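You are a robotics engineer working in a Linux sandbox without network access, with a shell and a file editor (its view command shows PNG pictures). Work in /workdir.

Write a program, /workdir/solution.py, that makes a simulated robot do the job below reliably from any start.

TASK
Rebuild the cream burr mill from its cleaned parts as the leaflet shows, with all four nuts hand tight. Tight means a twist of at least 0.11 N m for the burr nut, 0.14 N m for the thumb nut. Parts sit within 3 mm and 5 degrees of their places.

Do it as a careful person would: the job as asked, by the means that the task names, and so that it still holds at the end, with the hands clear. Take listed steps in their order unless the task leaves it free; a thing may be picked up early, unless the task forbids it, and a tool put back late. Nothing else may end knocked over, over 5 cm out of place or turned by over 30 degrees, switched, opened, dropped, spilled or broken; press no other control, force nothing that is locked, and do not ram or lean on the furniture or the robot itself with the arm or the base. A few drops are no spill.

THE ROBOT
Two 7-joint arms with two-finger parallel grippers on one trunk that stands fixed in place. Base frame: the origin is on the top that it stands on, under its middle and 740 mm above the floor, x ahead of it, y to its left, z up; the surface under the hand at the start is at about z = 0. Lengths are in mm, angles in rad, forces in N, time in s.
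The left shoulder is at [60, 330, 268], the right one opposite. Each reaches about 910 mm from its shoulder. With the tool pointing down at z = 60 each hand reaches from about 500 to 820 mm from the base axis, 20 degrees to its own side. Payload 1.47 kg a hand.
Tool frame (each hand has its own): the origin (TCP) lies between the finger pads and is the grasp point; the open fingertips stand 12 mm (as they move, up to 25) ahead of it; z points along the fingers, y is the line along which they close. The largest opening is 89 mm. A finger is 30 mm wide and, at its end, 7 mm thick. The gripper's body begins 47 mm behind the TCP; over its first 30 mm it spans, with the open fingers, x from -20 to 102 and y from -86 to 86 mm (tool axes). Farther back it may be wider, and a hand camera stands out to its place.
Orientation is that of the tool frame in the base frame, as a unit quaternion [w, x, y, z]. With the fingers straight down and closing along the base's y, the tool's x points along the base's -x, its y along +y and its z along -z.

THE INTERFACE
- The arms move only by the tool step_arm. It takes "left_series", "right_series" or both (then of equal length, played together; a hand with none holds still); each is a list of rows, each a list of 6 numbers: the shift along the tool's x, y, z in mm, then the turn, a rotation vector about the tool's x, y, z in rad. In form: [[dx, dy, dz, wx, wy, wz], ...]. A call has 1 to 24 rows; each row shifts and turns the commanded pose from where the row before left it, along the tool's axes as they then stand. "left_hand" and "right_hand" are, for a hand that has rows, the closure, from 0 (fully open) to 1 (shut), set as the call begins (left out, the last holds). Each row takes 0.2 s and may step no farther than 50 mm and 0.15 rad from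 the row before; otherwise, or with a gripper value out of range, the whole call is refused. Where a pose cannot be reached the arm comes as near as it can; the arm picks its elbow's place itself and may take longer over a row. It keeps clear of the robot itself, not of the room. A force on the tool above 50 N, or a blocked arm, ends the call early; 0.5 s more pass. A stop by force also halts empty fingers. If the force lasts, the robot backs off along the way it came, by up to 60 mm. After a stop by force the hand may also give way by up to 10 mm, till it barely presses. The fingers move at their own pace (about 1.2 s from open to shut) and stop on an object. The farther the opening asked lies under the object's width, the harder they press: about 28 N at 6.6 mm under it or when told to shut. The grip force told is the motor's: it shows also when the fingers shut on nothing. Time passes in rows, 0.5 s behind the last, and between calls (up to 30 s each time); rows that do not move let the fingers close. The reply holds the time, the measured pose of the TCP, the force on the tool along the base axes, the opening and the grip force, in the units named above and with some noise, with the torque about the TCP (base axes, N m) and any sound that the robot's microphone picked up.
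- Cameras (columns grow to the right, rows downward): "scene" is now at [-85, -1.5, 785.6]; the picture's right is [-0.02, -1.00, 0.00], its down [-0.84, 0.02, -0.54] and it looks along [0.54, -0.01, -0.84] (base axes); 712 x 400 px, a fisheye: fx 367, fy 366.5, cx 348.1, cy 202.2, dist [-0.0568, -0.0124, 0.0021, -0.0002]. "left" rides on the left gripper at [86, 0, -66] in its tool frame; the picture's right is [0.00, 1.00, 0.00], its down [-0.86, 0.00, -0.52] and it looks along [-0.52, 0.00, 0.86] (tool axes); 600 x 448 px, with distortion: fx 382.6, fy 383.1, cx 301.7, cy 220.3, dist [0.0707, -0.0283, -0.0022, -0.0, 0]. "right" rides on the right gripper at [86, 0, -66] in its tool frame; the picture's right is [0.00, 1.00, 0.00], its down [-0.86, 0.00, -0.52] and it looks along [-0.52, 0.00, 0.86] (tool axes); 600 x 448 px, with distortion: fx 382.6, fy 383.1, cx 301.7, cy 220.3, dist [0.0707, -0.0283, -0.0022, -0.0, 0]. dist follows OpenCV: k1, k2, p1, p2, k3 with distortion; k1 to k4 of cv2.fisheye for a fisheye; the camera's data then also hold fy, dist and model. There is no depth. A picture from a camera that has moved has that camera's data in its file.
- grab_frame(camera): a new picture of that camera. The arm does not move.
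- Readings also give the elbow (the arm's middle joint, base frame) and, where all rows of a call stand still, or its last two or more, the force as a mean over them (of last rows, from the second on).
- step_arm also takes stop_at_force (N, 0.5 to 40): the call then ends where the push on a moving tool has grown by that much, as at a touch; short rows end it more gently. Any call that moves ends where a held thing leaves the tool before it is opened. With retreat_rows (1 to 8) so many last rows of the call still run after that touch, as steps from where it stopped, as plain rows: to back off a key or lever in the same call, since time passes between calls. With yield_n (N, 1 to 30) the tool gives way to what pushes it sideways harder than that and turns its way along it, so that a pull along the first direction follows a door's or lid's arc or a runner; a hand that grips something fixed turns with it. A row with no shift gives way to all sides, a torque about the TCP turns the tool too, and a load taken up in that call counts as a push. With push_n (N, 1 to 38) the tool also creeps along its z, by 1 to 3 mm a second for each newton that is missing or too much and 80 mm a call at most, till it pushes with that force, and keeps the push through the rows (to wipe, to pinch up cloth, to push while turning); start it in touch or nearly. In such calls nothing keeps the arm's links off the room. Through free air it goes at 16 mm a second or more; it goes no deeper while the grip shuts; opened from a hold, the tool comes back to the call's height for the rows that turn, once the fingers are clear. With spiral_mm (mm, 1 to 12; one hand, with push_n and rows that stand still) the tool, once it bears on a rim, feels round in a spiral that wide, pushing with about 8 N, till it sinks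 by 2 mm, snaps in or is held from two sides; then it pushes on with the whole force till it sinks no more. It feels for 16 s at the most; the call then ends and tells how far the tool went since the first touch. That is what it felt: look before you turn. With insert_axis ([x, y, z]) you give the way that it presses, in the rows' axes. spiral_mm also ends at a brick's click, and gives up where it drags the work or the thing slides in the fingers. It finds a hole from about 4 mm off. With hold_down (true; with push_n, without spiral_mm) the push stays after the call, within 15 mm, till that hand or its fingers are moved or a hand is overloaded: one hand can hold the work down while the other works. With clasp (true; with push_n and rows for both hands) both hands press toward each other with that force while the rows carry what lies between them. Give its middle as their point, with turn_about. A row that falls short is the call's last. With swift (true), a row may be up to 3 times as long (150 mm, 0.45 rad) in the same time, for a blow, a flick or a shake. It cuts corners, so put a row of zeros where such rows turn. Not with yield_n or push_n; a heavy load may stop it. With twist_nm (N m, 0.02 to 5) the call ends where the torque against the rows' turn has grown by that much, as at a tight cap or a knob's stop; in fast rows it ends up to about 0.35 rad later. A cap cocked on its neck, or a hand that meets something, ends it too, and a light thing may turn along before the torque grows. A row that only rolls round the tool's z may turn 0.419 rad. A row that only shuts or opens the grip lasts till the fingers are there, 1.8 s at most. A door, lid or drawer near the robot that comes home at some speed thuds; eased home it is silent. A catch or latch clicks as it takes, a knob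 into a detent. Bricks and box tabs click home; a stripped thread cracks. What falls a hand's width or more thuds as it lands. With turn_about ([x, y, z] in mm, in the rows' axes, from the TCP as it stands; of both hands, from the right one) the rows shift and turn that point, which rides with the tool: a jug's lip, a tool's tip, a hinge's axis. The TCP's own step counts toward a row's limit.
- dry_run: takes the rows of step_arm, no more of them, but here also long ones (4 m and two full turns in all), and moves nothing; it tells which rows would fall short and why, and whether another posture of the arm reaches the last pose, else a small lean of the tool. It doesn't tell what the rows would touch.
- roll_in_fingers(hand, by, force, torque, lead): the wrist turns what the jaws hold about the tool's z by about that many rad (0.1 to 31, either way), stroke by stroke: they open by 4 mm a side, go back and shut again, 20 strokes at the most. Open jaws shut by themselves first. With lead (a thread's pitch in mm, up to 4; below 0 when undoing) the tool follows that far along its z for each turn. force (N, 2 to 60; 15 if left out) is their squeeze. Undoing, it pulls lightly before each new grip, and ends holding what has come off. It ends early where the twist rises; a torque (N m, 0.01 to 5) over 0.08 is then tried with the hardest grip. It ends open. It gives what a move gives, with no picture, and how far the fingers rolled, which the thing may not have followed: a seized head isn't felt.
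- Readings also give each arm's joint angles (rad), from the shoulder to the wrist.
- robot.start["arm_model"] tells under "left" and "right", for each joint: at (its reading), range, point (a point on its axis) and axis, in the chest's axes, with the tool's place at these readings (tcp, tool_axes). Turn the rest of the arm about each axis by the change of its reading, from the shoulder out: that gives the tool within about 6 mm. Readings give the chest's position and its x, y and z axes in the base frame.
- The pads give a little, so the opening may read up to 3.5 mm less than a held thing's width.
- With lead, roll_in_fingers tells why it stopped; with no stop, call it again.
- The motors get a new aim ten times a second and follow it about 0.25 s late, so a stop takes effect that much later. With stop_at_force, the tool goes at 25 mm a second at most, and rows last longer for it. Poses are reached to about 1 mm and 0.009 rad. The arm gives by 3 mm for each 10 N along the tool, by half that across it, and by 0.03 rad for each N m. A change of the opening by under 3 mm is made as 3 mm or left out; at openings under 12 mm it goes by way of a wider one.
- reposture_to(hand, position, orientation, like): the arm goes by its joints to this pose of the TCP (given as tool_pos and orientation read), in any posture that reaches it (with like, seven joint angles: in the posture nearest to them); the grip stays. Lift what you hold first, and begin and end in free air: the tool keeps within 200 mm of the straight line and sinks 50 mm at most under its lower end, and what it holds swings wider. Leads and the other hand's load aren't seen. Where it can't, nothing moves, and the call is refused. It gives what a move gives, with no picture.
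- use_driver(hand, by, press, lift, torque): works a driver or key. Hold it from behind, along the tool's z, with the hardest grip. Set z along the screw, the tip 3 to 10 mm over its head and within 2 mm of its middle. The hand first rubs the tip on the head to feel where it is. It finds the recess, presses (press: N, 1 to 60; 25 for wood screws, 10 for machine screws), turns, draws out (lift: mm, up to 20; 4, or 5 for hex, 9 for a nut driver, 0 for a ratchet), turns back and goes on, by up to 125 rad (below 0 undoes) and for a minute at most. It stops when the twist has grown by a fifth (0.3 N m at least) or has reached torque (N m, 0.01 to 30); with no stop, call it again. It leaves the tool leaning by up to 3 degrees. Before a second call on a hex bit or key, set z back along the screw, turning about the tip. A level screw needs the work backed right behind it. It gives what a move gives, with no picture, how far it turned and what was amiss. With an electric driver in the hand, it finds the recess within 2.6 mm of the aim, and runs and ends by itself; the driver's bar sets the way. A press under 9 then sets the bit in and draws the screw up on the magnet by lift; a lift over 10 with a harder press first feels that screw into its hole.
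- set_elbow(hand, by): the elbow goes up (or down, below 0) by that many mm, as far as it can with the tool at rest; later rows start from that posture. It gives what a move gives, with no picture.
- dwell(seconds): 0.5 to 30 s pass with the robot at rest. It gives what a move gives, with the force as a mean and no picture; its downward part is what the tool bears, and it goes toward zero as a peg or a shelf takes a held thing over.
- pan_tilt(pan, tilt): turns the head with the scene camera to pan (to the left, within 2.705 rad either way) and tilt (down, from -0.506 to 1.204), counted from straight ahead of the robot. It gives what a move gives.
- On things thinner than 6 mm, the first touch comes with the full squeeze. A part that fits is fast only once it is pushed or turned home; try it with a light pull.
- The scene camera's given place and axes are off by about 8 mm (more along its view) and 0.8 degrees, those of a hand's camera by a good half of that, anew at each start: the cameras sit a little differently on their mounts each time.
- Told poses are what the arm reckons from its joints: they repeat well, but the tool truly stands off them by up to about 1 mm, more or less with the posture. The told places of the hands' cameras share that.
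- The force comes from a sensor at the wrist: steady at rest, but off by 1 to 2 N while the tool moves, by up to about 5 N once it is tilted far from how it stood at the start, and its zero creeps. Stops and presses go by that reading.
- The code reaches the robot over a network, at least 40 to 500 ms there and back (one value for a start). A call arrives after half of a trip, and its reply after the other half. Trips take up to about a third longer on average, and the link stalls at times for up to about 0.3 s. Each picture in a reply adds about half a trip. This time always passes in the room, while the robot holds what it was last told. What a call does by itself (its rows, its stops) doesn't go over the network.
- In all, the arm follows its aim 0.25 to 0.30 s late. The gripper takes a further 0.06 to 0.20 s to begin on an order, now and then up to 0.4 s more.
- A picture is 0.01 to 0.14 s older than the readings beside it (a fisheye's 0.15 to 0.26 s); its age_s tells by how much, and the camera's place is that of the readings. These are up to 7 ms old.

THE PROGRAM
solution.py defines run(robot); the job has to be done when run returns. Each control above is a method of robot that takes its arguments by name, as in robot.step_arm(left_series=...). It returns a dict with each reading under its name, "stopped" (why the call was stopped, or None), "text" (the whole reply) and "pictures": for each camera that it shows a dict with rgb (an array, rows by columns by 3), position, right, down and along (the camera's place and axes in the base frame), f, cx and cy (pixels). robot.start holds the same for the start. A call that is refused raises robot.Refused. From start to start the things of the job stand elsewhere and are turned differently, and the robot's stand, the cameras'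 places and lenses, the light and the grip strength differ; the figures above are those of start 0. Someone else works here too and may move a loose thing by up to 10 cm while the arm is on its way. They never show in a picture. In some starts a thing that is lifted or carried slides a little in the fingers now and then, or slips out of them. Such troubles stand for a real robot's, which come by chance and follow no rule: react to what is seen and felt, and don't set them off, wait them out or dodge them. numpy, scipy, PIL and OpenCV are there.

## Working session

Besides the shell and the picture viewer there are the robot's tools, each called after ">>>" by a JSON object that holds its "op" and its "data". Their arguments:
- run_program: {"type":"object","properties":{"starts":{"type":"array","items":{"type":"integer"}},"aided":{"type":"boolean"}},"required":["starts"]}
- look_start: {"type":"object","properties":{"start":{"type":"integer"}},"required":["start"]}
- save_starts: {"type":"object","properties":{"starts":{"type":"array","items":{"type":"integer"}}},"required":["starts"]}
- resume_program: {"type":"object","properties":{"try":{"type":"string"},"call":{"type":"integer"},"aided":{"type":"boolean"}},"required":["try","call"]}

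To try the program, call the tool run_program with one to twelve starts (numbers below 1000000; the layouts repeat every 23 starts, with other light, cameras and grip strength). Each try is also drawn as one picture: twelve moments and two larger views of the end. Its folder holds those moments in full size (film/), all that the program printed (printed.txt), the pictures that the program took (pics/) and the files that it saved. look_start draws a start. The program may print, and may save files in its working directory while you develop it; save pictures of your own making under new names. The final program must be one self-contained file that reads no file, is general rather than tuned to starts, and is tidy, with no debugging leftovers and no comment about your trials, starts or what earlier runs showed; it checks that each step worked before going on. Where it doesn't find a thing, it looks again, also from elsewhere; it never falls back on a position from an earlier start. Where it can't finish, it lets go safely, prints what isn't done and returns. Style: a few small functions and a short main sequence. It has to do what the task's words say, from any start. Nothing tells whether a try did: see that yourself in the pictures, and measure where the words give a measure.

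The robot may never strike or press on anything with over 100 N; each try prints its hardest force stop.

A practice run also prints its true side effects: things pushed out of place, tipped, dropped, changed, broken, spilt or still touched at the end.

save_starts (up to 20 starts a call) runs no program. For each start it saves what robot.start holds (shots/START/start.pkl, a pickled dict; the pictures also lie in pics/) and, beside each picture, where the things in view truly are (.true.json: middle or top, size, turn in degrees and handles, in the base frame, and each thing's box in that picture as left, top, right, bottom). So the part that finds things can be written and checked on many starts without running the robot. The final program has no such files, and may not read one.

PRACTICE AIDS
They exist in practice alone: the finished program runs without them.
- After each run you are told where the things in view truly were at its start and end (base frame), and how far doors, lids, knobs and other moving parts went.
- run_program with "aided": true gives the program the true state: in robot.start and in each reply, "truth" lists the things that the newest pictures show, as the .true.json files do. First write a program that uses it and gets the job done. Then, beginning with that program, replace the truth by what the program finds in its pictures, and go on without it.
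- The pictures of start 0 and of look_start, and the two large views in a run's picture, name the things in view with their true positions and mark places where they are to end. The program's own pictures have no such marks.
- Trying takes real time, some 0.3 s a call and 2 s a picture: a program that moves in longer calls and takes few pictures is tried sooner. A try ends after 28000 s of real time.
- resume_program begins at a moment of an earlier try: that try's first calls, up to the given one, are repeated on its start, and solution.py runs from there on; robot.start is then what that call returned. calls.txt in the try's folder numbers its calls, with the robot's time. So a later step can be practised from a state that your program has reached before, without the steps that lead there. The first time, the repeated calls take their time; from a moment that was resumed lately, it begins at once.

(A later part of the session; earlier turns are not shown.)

```bash
cd /workdir && cat build.sh lib.py && wc -l src/*.py && cat src/a_head.py src/b_arm.py
```

```text
#!/bin/bash
cat src/[a-z]_*.py $@ > solution.py
python3 -m py_compile solution.py
import glob,pickle,warnings,time,sys,json
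exec(compile(''.join(open(f).read() for f in sorted(glob.glob('src/[a-z]_*.py'))),'all.py','exec'))
open('all.py','w').write(''.join(open(f).read() for f in sorted(glob.glob('src/[a-z]_*.py'))))
from mont import montage
np.set_printoptions(precision=1,suppress=True,linewidth=200)
   58 src/a_head.py
  129 src/b_arm.py
  201 src/c_parts.py
  169 src/d_pic.py
  118 src/e_room.py
  165 src/f_bot.py
  120 src/g_match.py
   51 src/h_survey.py
  118 src/i_find.py
   97 src/j_plan.py
 1226 total
"""Rebuilds the burr mill from its parts, in the leaflet's order.

Lengths are in mm, angles in rad, forces in N.  The mill's own frame has its
origin on the table under the shaft, and its front (cup and chute) toward -y.
"""
from collections import Counter
from dataclasses import dataclass, field, replace
from functools import cached_property

import cv2
import numpy as np
from scipy.ndimage import map_coordinates
from scipy.optimize import least_squares, linear_sum_assignment
from scipy.spatial import ConvexHull
from scipy.spatial.distance import cdist
from scipy.spatial.transform import Rotation

PI = np.pi
UP = np.array([0.0, 0.0, 1.0])
HANDS = ("left", "right")


class Trouble(Exception):
    """A step did not work; the caller may try it another way."""


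class Refusal(Trouble):
    """The robot did not take a call."""


def wrap(angle):
    return (angle + PI) % (2 * PI) - PI


def unit(v):
    return v / (np.linalg.norm(v, axis=-1, keepdims=True) + 1e-12)


def turn(axis, angle):
    """Rotation matrices about the x (0), y (1) or z (2) axis."""
    i, j = (axis + 1) % 3, (axis + 2) % 3
    m = np.zeros(np.shape(angle) + (3, 3))
    m[..., axis, axis] = 1
    m[..., i, i] = m[..., j, j] = np.cos(angle)
    m[..., j, i] = np.sin(angle)
    m[..., i, j] = -np.sin(angle)
    return m


def apply(m, v):
    return (m @ np.asarray(v, float)[..., None])[..., 0]


def downward(yaw, pitch=0.0):
    """Tool axes with the fingers down and the camera on the side opposite to yaw."""
    return turn(2, yaw) @ turn(1, -pitch) @ np.diag([-1.0, 1.0, -1.0])


# ---------------------------------------------------------------- the arms' geometry
# Given for the right arm with all joints at zero, from its shoulder; the left one is its mirror image.

SHOULDER = {"left": np.array([60.0, 330.0, 268.0]), "right": np.array([60.0, -330.0, 268.0])}
MIRROR = {"left": np.array([1.0, -1.0, 1.0]), "right": np.ones(3)}
ELBOW, WRIST, TCP = np.array([[52.5, 0, 293], [-25, 0, 635.5], [-101, 0, 882.3]])
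JOINT_AT = [np.zeros(3)] * 3 + [ELBOW, WRIST, WRIST, TCP]
TOOL_AXES = np.diag([-1.0, -1.0, 1.0])
LOWEST = np.array([-3.054, -2.024, -3.054, -0.052, -3.054, -1.658, -3.054])
HIGHEST = np.array([3.054, 2.059, 3.054, 3.159, 3.054, 3.106, 3.054])
LINK_CAPSULES = [  # link, one end, other end, radius
    (0, (0, 0, -250), (0, 0, -10), 49), (1, (0, 30, 0), (0, 60, 0), 47),
    (2, (0, 76, -8), (0, 76, 122), 48), (2, (0, 35, 122), (0, -8, 122), 48), (2, (0, 0, 155), (0, 0, 190), 46),
    (3, (15, 15, 220), (52, 30, 293), 46), (3, (52, -5, 293), (52, -70, 293), 45),
    (4, (30, -75, 320), (-25, -75, 385), 42), (4, (-25, -35, 385), (-25, 0, 385), 44),
    (4, (-25, 0, 420), (-25, 0, 500), 44), (5, (-25, -20, 530), (-25, -55, 570), 34),
    (5, (-25, -55, 605), (-25, -55, 640), 36), (6, (-25, -20, 635), (-25, 5, 635), 39),
    (6, (-63, 0, 642), (-101, 0, 630), 41), (6, (-101, 0, 660), (-101, 0, 720), 42)]
HAND_CAPSULES = [  # in the tool frame: body, motor box, camera and its stalk
    ((3, 18, -130), (3, 18, -66), 36), ((3, -18, -130), (3, -18, -66), 36), ((-42, 0, -104), (-42, 0, -84), 22),
    ((45, 0, -114), (70, 0, -94), 13), ((93, 0, -75), (93, 0, -75), 23)]
POST_CAPSULES = [((0, 0, 10), (0, 0, 25), 53), ((-35, 0, 62), (35, 0, 62), 30), ((5, 0, 110), (-170, 0, 730), 22),
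                 ((-150, 0, 790), (-150, 0, 790), 110)] + [((-98, y, 92), (64, y, 92), 14) for y in (-18, 0, 18)]


def beads(a, b, radius):
    """A capsule as a row of balls (x, y, z, radius)."""
    count = int(np.ceil(np.linalg.norm(np.subtract(a, b)) / (0.85 * radius))) + 1
    return np.c_[np.linspace(a, b, count), np.full(count, radius)]


FLANGES = [(x + 50 * np.cos(a), y + 50 * np.sin(a), 2, 16) for x, y, _ in SHOULDER.values() for a in np.arange(20) * PI / 10]
FIXED = np.vstack([beads(*c) for c in POST_CAPSULES] + [FLANGES])
EYE, EYE_TILT = np.array([86.0, 0.0, -66.0]), 0.543  # the hand camera in the tool frame


def fingertip(gap):
    """How far the fingertips stand ahead of the TCP at this opening."""
    return np.sqrt(55.0 ** 2 - (gap / 2 - 9) ** 2) - 31.0


def body(gap, load=None):
    """The arm as balls: their link, their place with all joints at zero, and their radius."""
    tip, hand = fingertip(gap), [beads(*c) for c in HAND_CAPSULES]
    for side in (-1, 1):
        hand += [beads((x, side * (gap / 2 + 5), tip - 9), (x, side * (gap / 2 + 8), -20), 10) for x in (-8, 8)]
        hand.append(beads((0, side * (gap / 2 + 15), -35), (0, side * (gap / 2 + 24), -60), 20))
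    hand = np.vstack(hand + ([] if load is None else [load]))
    hand[:, :3] = TCP + hand[:, :3] @ TOOL_AXES
    balls = np.vstack([np.insert(beads(*c[1:]), 0, c[0], 1) for c in LINK_CAPSULES] + [np.insert(hand, 0, 7, 1)])
    return balls[:, 0].astype(int), balls[:, 1:4], balls[:, 4]


def link_frames(q):
    """Rotation and shift of links 0 to 7 for the postures q (n by 7)."""
    rot, shift = [np.tile(np.eye(3), (len(q), 1, 1))], [np.zeros((len(q), 3))]
    for i, point in enumerate(JOINT_AT):
        rot.append(rot[-1] @ turn(2 - i % 2, q[:, i]))
        shift.append(shift[-1] + apply(rot[-2] - rot[-1], point))
    return np.stack(rot, 1), np.stack(shift, 1)


def place_balls(hand, q, links, points):
    rot, shift = link_frames(q)
    return (apply(rot[:, links], points) + shift[:, links]) * MIRROR[hand] + SHOULDER[hand]


def tool_pose(hand, q):
    rot, shift = (x[0, 7] for x in link_frames(q[None]))
    m = MIRROR[hand]
    return (rot @ TCP + shift) * m + SHOULDER[hand], rot @ TOOL_AXES * np.outer(m, m)


SWINGS = np.r_[0, np.outer([0.05, 0.1, 0.17, 0.25, 0.35, 0.5, 0.7], [1, -1]).ravel()]


def postures(hand, position, axes):
    """Joint angles (poses, ways, 7) for tool poses; nan where a way has no solution.

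    The spare freedom is the wrist's swing out of the arm's upright plane; with it fixed the rest is closed form.
    """
    m = MIRROR[hand]
    p = ((position - SHOULDER[hand]) * m).reshape(-1, 1, 3)
    r7 = (axes * np.outer(m, m) @ TOOL_AXES).reshape(-1, 1, 3, 3)
    across = apply(np.swapaxes(r7, -1, -2), np.cross(UP, p))
    q7 = wrap(np.arctan2(across[..., 0], across[..., 1]) + SWINGS)
    r6 = r7 @ turn(2, -q7)
    wrist = p + apply(r6, WRIST - TCP)
    fore = WRIST - ELBOW
    a, b, u = np.linalg.norm(ELBOW), np.linalg.norm(fore), unit(wrist)
    ways = []
    with np.errstate(invalid="ignore", divide="ignore"):
        q4 = np.arccos(ELBOW @ fore / a / b) + np.arccos(((wrist ** 2).sum(-1) - a * a - b * b) / (2 * a * b))
        bend = turn(1, q4)
        w = unit(ELBOW + apply(bend, fore))
        cos_fore, cos_pin = (bend[..., 2] * w).sum(-1), (r6[..., 1] * u).sum(-1)
        n, pin = unit(bend[..., 2] - cos_fore[..., None] * w), unit(r6[..., 1] - cos_pin[..., None] * u)
        swivel = np.arccos(-cos_fore * cos_pin / np.sqrt((1 - cos_fore ** 2) * (1 - cos_pin ** 2)))[..., None]
        for side in (1, -1):
            v = np.cos(swivel) * pin + side * np.sin(swivel) * np.cross(u, pin)
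            r3 = np.stack([u, v, np.cross(u, v)], -1) @ np.stack([w, n, np.cross(w, n)], -2)
            rest = np.swapaxes(r3 @ bend, -1, -2) @ r6
            q5 = np.arctan2(-rest[..., 0, 1], rest[..., 1, 1])
            q6 = wrap(np.arctan2(-rest[..., 2, 0], rest[..., 2, 2]) - 0.7) + 0.7
            q3 = np.arctan2(r3[..., 2, 1], -r3[..., 2, 0])
            for q3 in (wrap(2 * q3) / 2, wrap(wrap(2 * q3) / 2 + PI)):
                r2 = r3 @ turn(2, -q3)
                q1, q2 = np.arctan2(-r2[..., 0, 1], r2[..., 1, 1]), np.arctan2(-r2[..., 2, 0], r2[..., 2, 2])
                ways.append(np.stack([q1, q2, q3, q4, q5, q6, q7], -1))
    return np.concatenate(ways, 1)


def joint_room(q):
    """The least distance of any joint from its stops."""
    return np.nan_to_num(np.minimum(q - LOWEST, HIGHEST - q).min(-1), nan=-1.0)


def wrist_out(q):
    """How far the wrist stands from the base's axis."""
    rot, shift = link_frames(np.nan_to_num(q.reshape(-1, 7)))
    return np.linalg.norm((rot[:, 4] @ WRIST + shift[:, 4])[:, :2], axis=1).reshape(q.shape[:-1])


def ordinary(q):
    """Whether postures have the elbow up and the wrist bent the usual way; in others the robot picks its own."""
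    return ((joint_room(q) > 0.05) & (np.abs(q[..., 2]) < 0.9) & (np.abs(q[..., 4]) < 0.8)
            & (q[..., 1] > -1.2) & (q[..., 5] > 0.25) & (wrist_out(q) > 100))
```

```bash
cd /workdir && cat src/c_parts.py src/d_pic.py
```

```text
# ---------------------------------------------------------------- the parts and their places

CIRCLE = turn(2, np.arange(36) * PI / 18)[:, :, 0]
LYING = np.roll(np.eye(3), 1, 0)  # axes of a prism that runs along x, with its outline given in y and z


def strung(starts, ends, spacing):
    """Evenly spaced points along a row of lines, and the lines' direction at each."""
    reach = np.r_[0, np.cumsum(np.linalg.norm(ends - starts, axis=1))]
    marks = np.arange(spacing / 2, reach[-1], spacing)
    line = np.searchsorted(reach, marks) - 1
    along = unit(ends - starts)[line]
    return starts[line] + (marks - reach[line])[:, None] * along, along


class Prism:
    """The hull of circles round some corners, drawn up from low to high.

    Its radius, and that of a hole through it, may be given as a pair: at the foot and at the top.
    """

    def __init__(self, radius, low, high, hole=0.0, corners=((0, 0),), axes=np.eye(3)):
        self.heights, self.holes, self.axes = np.array([low, high]), np.broadcast_to(hole, 2), axes
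        self.middle = np.r_[np.mean(corners, 0), 0]
        rims = [(np.insert(np.array(corners, float), 2, z, 1)[:, None] + r * CIRCLE).reshape(-1, 3)
                for r, z in zip(np.broadcast_to(radius, 2), self.heights)]
        self.foot, self.top = (rim[ConvexHull(rims[0][:, :2]).vertices] @ axes.T for rim in rims)
        self.corners = np.vstack([self.foot, self.top])
        along = unit(np.roll(self.foot, -1, 0) - self.foot)
        self.sharp = (along * np.roll(along, 1, 0)).sum(1) < 0.95
        self.normals = np.vstack([unit(np.cross(along, self.top - self.foot)), -axes[:, 2], axes[:, 2]])
        self.offsets = (self.corners @ self.normals.T).max(0)
        self.rims = [self.foot, self.top] + [(self.middle + z * UP + r * CIRCLE) @ axes.T
                                             for r, z in zip(self.holes, self.heights) if r]

    def edges(self, eye, spacing):
        """Points and directions of its rims, of its sharp sides and of those that the eye's rays graze."""
        facing = (self.normals @ eye > self.offsets)[:-2]
        sides = self.sharp | (facing != np.roll(facing, 1))
        return strung(np.vstack(self.rims + [self.foot[sides]]),
                      np.vstack([np.roll(rim, -1, 0) for rim in self.rims] + [self.top[sides]]), spacing)

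    def hides(self, points, eye, skin=0.25):
        rays = eye - points
        toward = rays @ self.normals.T + 1e-9
        meet = (self.offsets - skin - points @ self.normals.T) / toward
        enter, leave = np.where(toward < 0, meet, 0).max(1, initial=0), np.where(toward > 0, meet, 1).min(1, initial=1)
        ends = (points + np.stack([enter, leave])[..., None] * rays) @ self.axes - self.middle
        in_hole = np.hypot(ends[..., 0], ends[..., 1]) < np.interp(ends[..., 2], self.heights, self.holes) + skin
        return (enter < leave) & ~in_hole.all(0)


def slab(half_x, near, far, low, high, corner=0.0):
    return Prism(corner, low, high, 0, [(x * (half_x - corner), y) for x in (-1, 1) for y in (near + corner, far - corner)])


@dataclass(frozen=True, eq=False)
class Kind:
    """A part's shape, and where the fingers take it: how far apart, and with their tips how high over its foot."""
    name: str
    radius: float
    height: float
    prisms: list
    colour: tuple = ()  # its blueness, greenness and brightness against the table's
    width: float = 0.0
    tips: float = 0.0
    alike: int = 24  # the number of its turns that are as good as each other


STUD_ANGLES = np.radians([90, 210, 330])
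STUDS = [(44 * np.cos(a), 44 * np.sin(a)) for a in STUD_ANGLES]
MILL = Kind("mill", 62, 171, [
    slab(61.8, -130.1, 63.5, 0, 12.6, 16.3), slab(55.65, -55.7, 57.6, 12.6, 124.6, 13.9),
    Prism(30.35, 124.6, 140.2, 27.4), Prism(4, 124.6, 171), *(Prism(3, 124.6, 158, 0, [at]) for at in STUDS),
    Prism(31, 12.6, 17.8, 28.5, [(0, -93.5)])], alike=1)
LEAFLET = Kind("leaflet", 210, 265, [Prism(0, -210, 210, 0, [(-96, 0), (97, 0), (57, 265)], LYING)], alike=1)
CUP = Kind("dosing cup", 27, 52, [Prism(27.1, 0, 52, 24.3)], (-0.22, 0, 0.08), 54, 36)
CHUTE = Kind("chute", 27, 34, [
    slab(16, 20, 23, 0, 34), Prism(0, -11, 11, 0, [(-23, 0), (-4, 0), (20, 10), (20, 31), (0, 28), (-23, 12)], LYING)],
    (-0.96, -0.36, -0.47), 22, 12, alike=1)
SWEEPER = Kind("sweeper wheel", 24.5, 14, [Prism(24.5, 0, 3), Prism(8.8, 3, 14, 4.2)], (-0.26, 0, 0.19), 17.5, 8.5)
CONE = Kind("cone burr", 16, 20, [Prism(16, 0, 3.5), Prism((16, 10), 3.5, 20, 4.3)], (-0.09, 0, -0.32), 32, 1.8)
BURR_NUT = Kind("burr nut", 10.5, 17, [Prism(10.3, 0, 15.3), Prism((10.4, 9), 15.3, 17)], (-0.83, -0.31, -0.43), 20.7, 6)
SPACER = Kind("spacer", 7, 16, [Prism(7, 0, 16, 3.5)], (-0.62, 0.11, -0.3), 13, 5)
CARRIER = Kind("burr carrier", 53, 16, [
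    Prism(33.4, 0, 6, 20), Prism(29, 6, 16, 25), *(Prism(9, 0, 6, 3.5, [at]) for at in STUDS)],
    (-0.09, 0, -0.62), 58, 7.5, alike=3)
THUMB_NUT = Kind("thumb nut", 11, 25, [Prism(8, 0, 13, 2.4), Prism(11, 13, 25, 2.4)], (-0.18, 0, 0.1), 22, 17)
RING_BURR = Kind("ring burr", 24.3, 22, [Prism(24.3, 0, 22, (17.4, 21))], (-0.05, 0, -0.39), 49, 14.5)
TUBE = Kind("bean tube", 29, 70, [Prism(29, 0, 10.5, 26), Prism(29, 10.5, 70, 26)], (-0.14, 0, -0.42), 57.5, 40)
STOPPER = Kind("stopper", 29, 30, [Prism(24.5, 0, 8), Prism(29, 8, 16), Prism(10, 16, 30)], (-0.47, -0.04, -0.5), 20, 19)


def block(middle, yaw, half, top, corner=0.0):
    """Something that stands on the table: a rectangle with round corners, up to a height."""
    return [*middle[:2], yaw, half[0] - corner, half[1] - corner, corner, top]


@dataclass(eq=False)
class Thing:
    """A thing in the room; its place is the middle of its foot."""
    kind: Kind
    place: np.ndarray
    axes: np.ndarray = field(default_factory=lambda: np.eye(3))

    @property
    def yaw(self):
        return np.arctan2(self.axes[1, 0], self.axes[0, 0])

    @property
    def middle(self):
        return self.at((0, 0, self.kind.height / 2))

    def moved(self, by):
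        """A copy, shifted along and turned about its own axes."""
        return Thing(self.kind, self.at(by[:3]), self.axes @ Rotation.from_rotvec(by[3:]).as_matrix())

    def turned(self, angle):
        return self.moved((0, 0, 0, 0, 0, angle))

    def at(self, points):
        return self.place + np.asarray(points, float) @ self.axes.T

    def hides(self, points, eye):
        """Whether it stands between these points and the eye."""
        points, eye = (points - self.place) @ self.axes, (eye - self.place) @ self.axes
        return np.any([prism.hides(points, eye) for prism in self.kind.prisms], 0)

    def edges(self, eye, fineness=1.0):
        """Points and directions, in its own frame, of the edges that show from the eye."""
        spacing = fineness * (1.5 + self.kind.radius / 25)
        edges = [prism.edges((eye - self.place) @ self.axes, spacing) for prism in self.kind.prisms]
        points, along = (np.vstack(x) for x in zip(*edges))
        shown = ~self.hides(self.at(points), eye)
        return points[shown], along[shown]

    def blocks(self):
        if self.kind is MILL:
            return [block(self.at((0, -33, 0)), self.yaw, (62, 97), 18, 16),
                    block(self.at((0, -3, 0)), self.yaw, (56, 61), 125, 14), block(self.place, 0, (47, 47), 171, 47)]
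        if self.kind is LEAFLET:
            return [block(self.at((0, (y + 97) / 2, 0)), self.yaw, (210, (97 - y) / 2), min(265, 1.75 * (y + 112)))
                    for y in range(-96, 50, 16)]
        radius = self.kind.radius
        return [block(self.place, 0, (radius, radius), self.place[2] + self.kind.height, radius)]


@dataclass(frozen=True)
class Hold:
    """How the tool stands on a part: its turn about the part's axis, the part's offset along its x, and its lean."""
    yaw: float = 0.0
    offset: float = 0.0
    pitch: float = 0.0
    turns: tuple = tuple(np.arange(24) * PI / 12)  # of the part in its seat, that leave room for the fingers

    def grip(self, kind):
        """The part in the tool's frame."""
        axes, sine = downward(self.yaw, self.pitch).T, np.sin(self.pitch)
        between_tips = np.array([self.offset, 0, fingertip(kind.width)])
        return Thing(kind, between_tips - axes[:, 2] * (kind.tips + 15 * abs(sine) - self.offset * sine), axes)


def tool_for(thing, grip):
    """The tool's position and axes with which a gripped part stands as this thing does."""
    axes = thing.axes @ grip.axes.T
    return thing.place - axes @ grip.place, axes


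def shifted(yaw, offset, turns):
    """The two holds that close across a direction, with the fingers shifted along it."""
    return Hold(yaw, offset, 0.0, turns), Hold(yaw + PI, -offset, 0.0, turns)


@dataclass(frozen=True, eq=False)
class Step:
    """A part's seat in the mill's frame, and the holds with which it can be put there."""
    kind: Kind
    seat: tuple
    entry: float  # the height of its foot where it meets what guides it
    holds: tuple = (Hold(),)
    twist: float = 0.0  # that a nut needs to be tight, in N m

    def seated(self, mill):
        return Thing(self.kind, mill.at(self.seat), mill.axes)


THIRDS = (0.0, 2 * PI / 3, -2 * PI / 3)
STEPS = [
    Step(CUP, (0, -93.5, 14.0), 18, (Hold(PI / 2, turns=(0.0, -0.1, 0.1)),)),
    Step(CHUTE, (0, -80.0, 75.0), 102, (Hold(PI / 2, -3.5, 0.0, (0.0,)), Hold(-PI / 2, 3.5, -0.25, (0.0,)))),
    Step(SWEEPER, (0, 0, 124.6), 171),
    Step(CONE, (0, 0, 138.6), 171),
    Step(BURR_NUT, (0, 0, 158.6), 171, twist=0.11),
    *(Step(SPACER, (*stud, 124.6), 158, shifted(angle, 4.5, (0.0,))) for stud, angle in zip(STUDS, STUD_ANGLES)),
    Step(CARRIER, (0, 0, 140.6), 176, shifted(PI / 2, 3.0, THIRDS)),
    *(Step(THUMB_NUT, (*stud, 146.6), 158, twist=0.14) for stud in STUDS),
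    Step(RING_BURR, (0, 0, 146.6), 176, shifted(PI / 2, 7.5, THIRDS)),
    Step(TUBE, (0, 0, 156.6), 176),
    Step(STOPPER, (0, 0, 218.6), 227)]


# ---------------------------------------------------------------- pictures

def squared_slopes(image):
    """The colours' squared gradient: its size, and its two parts at twice its angle."""
    x, y = (cv2.Sobel(image, -1, *order) / 8 for order in ((1, 0), (0, 1)))
    return np.stack([x * x + y * y, x * x - y * y, 2 * x * y], -1).sum(2)


class Picture:
    """A camera picture with its lens and place; mount corrects the told place (shift, rotation vector)."""

    def __init__(self, data, mount):
        self.data, self.mount, self.rgb = data, mount, data["rgb"]
        self.soft = cv2.GaussianBlur(self.rgb.astype(np.float32), (0, 0), 0.8)
        u, _, v = np.linalg.svd(np.array([data["right"], data["down"], data["along"]]).T)
        self.told_axes, self.told_place = u @ v, np.array(data["position"], float)

    def camera(self, mount=None):
        mount = self.mount if mount is None else mount
        return (self.told_place + self.told_axes @ mount[:3],
                self.told_axes @ Rotation.from_rotvec(mount[3:]).as_matrix())

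    def project(self, points, mount=None):
        """Pixel positions of base-frame points; far outside the picture for those not ahead of the lens."""
        place, axes = self.camera(mount)
        x, y, z = np.moveaxis((points - place) @ axes, -1, 0)
        k, r = self.data["dist"], np.hypot(x, y) + 1e-9
        angle = np.arctan2(r, z)
        if self.data["model"] == "fisheye":
            scale = angle * np.polyval([k[3], k[2], k[1], k[0], 1], angle ** 2) / r
            x, y = (np.where(angle < 1.2, v * scale, -10.0) for v in (x, y))
        else:
            x, y = (v / np.maximum(z, r / 10) for v in (x, y))
            r2 = np.minimum(x * x + y * y, 1.3)
            scale = np.polyval([k[4], k[1], k[0], 1], r2)
            x, y = (x * scale + 2 * k[2] * x * y + k[3] * (r2 + 2 * x * x),
                    y * scale + 2 * k[3] * x * y + k[2] * (r2 + 2 * y * y))
        return np.stack([x * self.data["f"] + self.data["cx"], y * self.data["fy"] + self.data["cy"]], -1)

    def rays(self, uv):
        """The directions in which a hand camera looks at these pixel positions."""
        lens = np.array([[self.data["f"], 0, self.data["cx"]], [0, self.data["fy"], self.data["cy"]], [0, 0, 1]])
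        flat = cv2.undistortPoints(np.reshape(uv, (-1, 1, 2)).astype(float), lens, np.array(self.data["dist"]))
        return unit(np.insert(flat.reshape(np.shape(uv)), 2, 1, -1) @ self.camera()[1].T)

    def onto_level(self, uv, z):
        place, rays = self.camera()[0], self.rays(uv)
        return place + rays * (z - place[2]) / np.minimum(rays[..., 2:], -1e-3)

    def mapped(self, test):
        """A mask from a test of pixel positions that is made on every fourth of them."""
        rows, columns = self.rgb.shape[:2]
        uv = np.stack(np.meshgrid(np.arange(1.5, columns, 4), np.arange(1.5, rows, 4)), -1)
        return cv2.resize(test(uv).astype(np.float32), (columns, rows)) > 0.1

    def behind(self, balls, rim=8.0):
        offsets = balls[:, :3] - self.camera()[0]
        grazing = np.sqrt(np.maximum((offsets ** 2).sum(1) - (balls[:, 3] + rim) ** 2, 1))
        return self.mapped(lambda uv: (self.rays(uv) @ offsets.T > grazing).any(-1))

    @cached_property
    def blind(self):
        """Where something stands in the way."""
        return np.zeros(self.rgb.shape[:2], bool)

    @cached_property
    def slopes(self):
        return squared_slopes(self.soft)

    @cached_property
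    def faint(self):
        """The squared gradient that grain and soft shadows may have."""
        return 9 * np.median(self.slopes[..., 0]) + (0.022 * (self.soft.mean(-1) + 25)) ** 2

    @cached_property
    def ridges(self):
        """The slopes, scaled to about 1 on a sharp edge and falling off fast beside it."""
        return self.slopes[..., 1:] / (cv2.dilate(self.slopes[..., 0], np.ones((3, 3))) + self.faint)[..., None]

    def sharp(self):
        """Where there are edges that blurring would weaken, as it does not those of shadows."""
        blurred = squared_slopes(cv2.GaussianBlur(self.soft, (0, 0), 2.5))[..., 0]
        return self.slopes[..., 0] > 0.7 * self.faint + 2 * blurred

    def covered(self, things, rim=0):
        """Where these things show in the picture."""
        mask = np.zeros(self.rgb.shape[:2], np.uint8)
        for thing in things:
            for prism in thing.kind.prisms:
                uv = self.project(thing.at(prism.corners))
                cv2.fillConvexPoly(mask, cv2.convexHull(np.round(uv).astype(np.int32)), 1)
        return grown(mask, rim) if rim else mask > 0

    def shows(self, uv):
        """Whether these pixel positions lie in the picture and not where it is blind."""
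        clear = np.pad(~self.blind[3:-3, 3:-3], 3).view(np.uint8)
        flat = np.reshape(uv, (-1, *np.shape(uv)[-2:]) if np.ndim(uv) > 1 else (1, 1, 2)).astype(np.float32)
        return cv2.remap(clear, flat, None, cv2.INTER_NEAREST).reshape(np.shape(uv)[:-1]) > 0

    def sample(self, uv, image=None):
        """The image at pixel positions given as a 2-D array of them."""
        return cv2.remap(self.soft if image is None else image, uv.astype(np.float32), None, cv2.INTER_LINEAR,
                         borderMode=cv2.BORDER_REPLICATE)


def level_grid(middle, half, step, z=0.0):
    """Points of a square on a level plane; the first index runs along x."""
    ticks = np.arange(-half, half + step / 2, step)
    x, y = np.meshgrid(middle[0] + ticks, middle[1] + ticks, indexing="ij")
    return np.stack([x, y, np.full_like(x, z)], -1)


def opened(mask, size):
    return cv2.morphologyEx(mask.astype(np.uint8), cv2.MORPH_OPEN, np.ones((size, size), np.uint8)) > 0


def distance_to(mask):
    return cv2.distanceTransform((mask == 0).astype(np.uint8), cv2.DIST_L2, 5)


def grown(mask, rim):
    return distance_to(mask) <= rim


def patches(mask):
    """The connected patches of a mask, largest first."""
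    count, labels, stats, _ = cv2.connectedComponentsWithStats(mask.astype(np.uint8), connectivity=4)
    return [labels == i for i in 1 + np.argsort(-stats[1:, cv2.CC_STAT_AREA])]


def enclosing_box(points):
    """Middle, turn and half sizes of the smallest rectangle round the points, its long side first."""
    middle, size, degrees = cv2.minAreaRect(np.ascontiguousarray(points[:, :2], np.float32))
    return np.array(middle), np.radians(degrees) + (PI / 2 if size[0] < size[1] else 0), np.sort(size)[::-1] / 2


def tint(rgb):
    """Blueness and greenness: what is left of a colour without its brightness."""
    red, green, blue = np.moveaxis(np.log(rgb + 8.0), -1, 0)
    return np.stack([blue - red, green - (red + blue) / 2], -1)


def table_tint(tints):
    """The tint of the table, the bluest of the large things in view."""
    return np.median(tints[tints[:, 0] >= np.percentile(tints[:, 0], 60)], 0)


def mostly(pictures, masks, grid):
    """The grid points that lie in the mask in most of the pictures that show them."""
    votes = np.zeros(grid.shape[:2])
    for picture, mask in zip(pictures, masks):
        uv = picture.project(grid)
        votes += picture.shows(uv) * (picture.sample(uv, mask.astype(np.float32)) - 0.5)
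    return votes > 0


def find_table(pictures):
    """The table's middle, turn and half sizes, and points of the dark floor that shows round it."""
    top, floor = level_grid((200, 0), 1400, 10), level_grid((0, 0), 1600, 20, -740.0)
    tints, lights = [tint(p.soft) for p in pictures], [p.soft.max(-1) for p in pictures]
    ahead = [p.project(level_grid((220, 0), 200, 10)) for p in pictures]
    colour = table_tint(np.vstack([p.sample(uv, t)[p.shows(uv)] for p, uv, t in zip(pictures, ahead, tints)]))
    blue = [(np.abs(t - colour) < (0.11, 0.045)).all(-1) & (v > 30) & (v < 235) for t, v in zip(tints, lights)]
    pieces = patches(opened(mostly(pictures, blue, top), 4))
    table = top[np.any([p for p in pieces if p.sum() > 0.15 * pieces[0].sum()], 0)]
    dark = mostly(pictures, [v < 0.25 * np.percentile(v, 90) for v in lights], floor)
    return *enclosing_box(table), floor[opened(dark, 15) & patches(dark)[0]]
```

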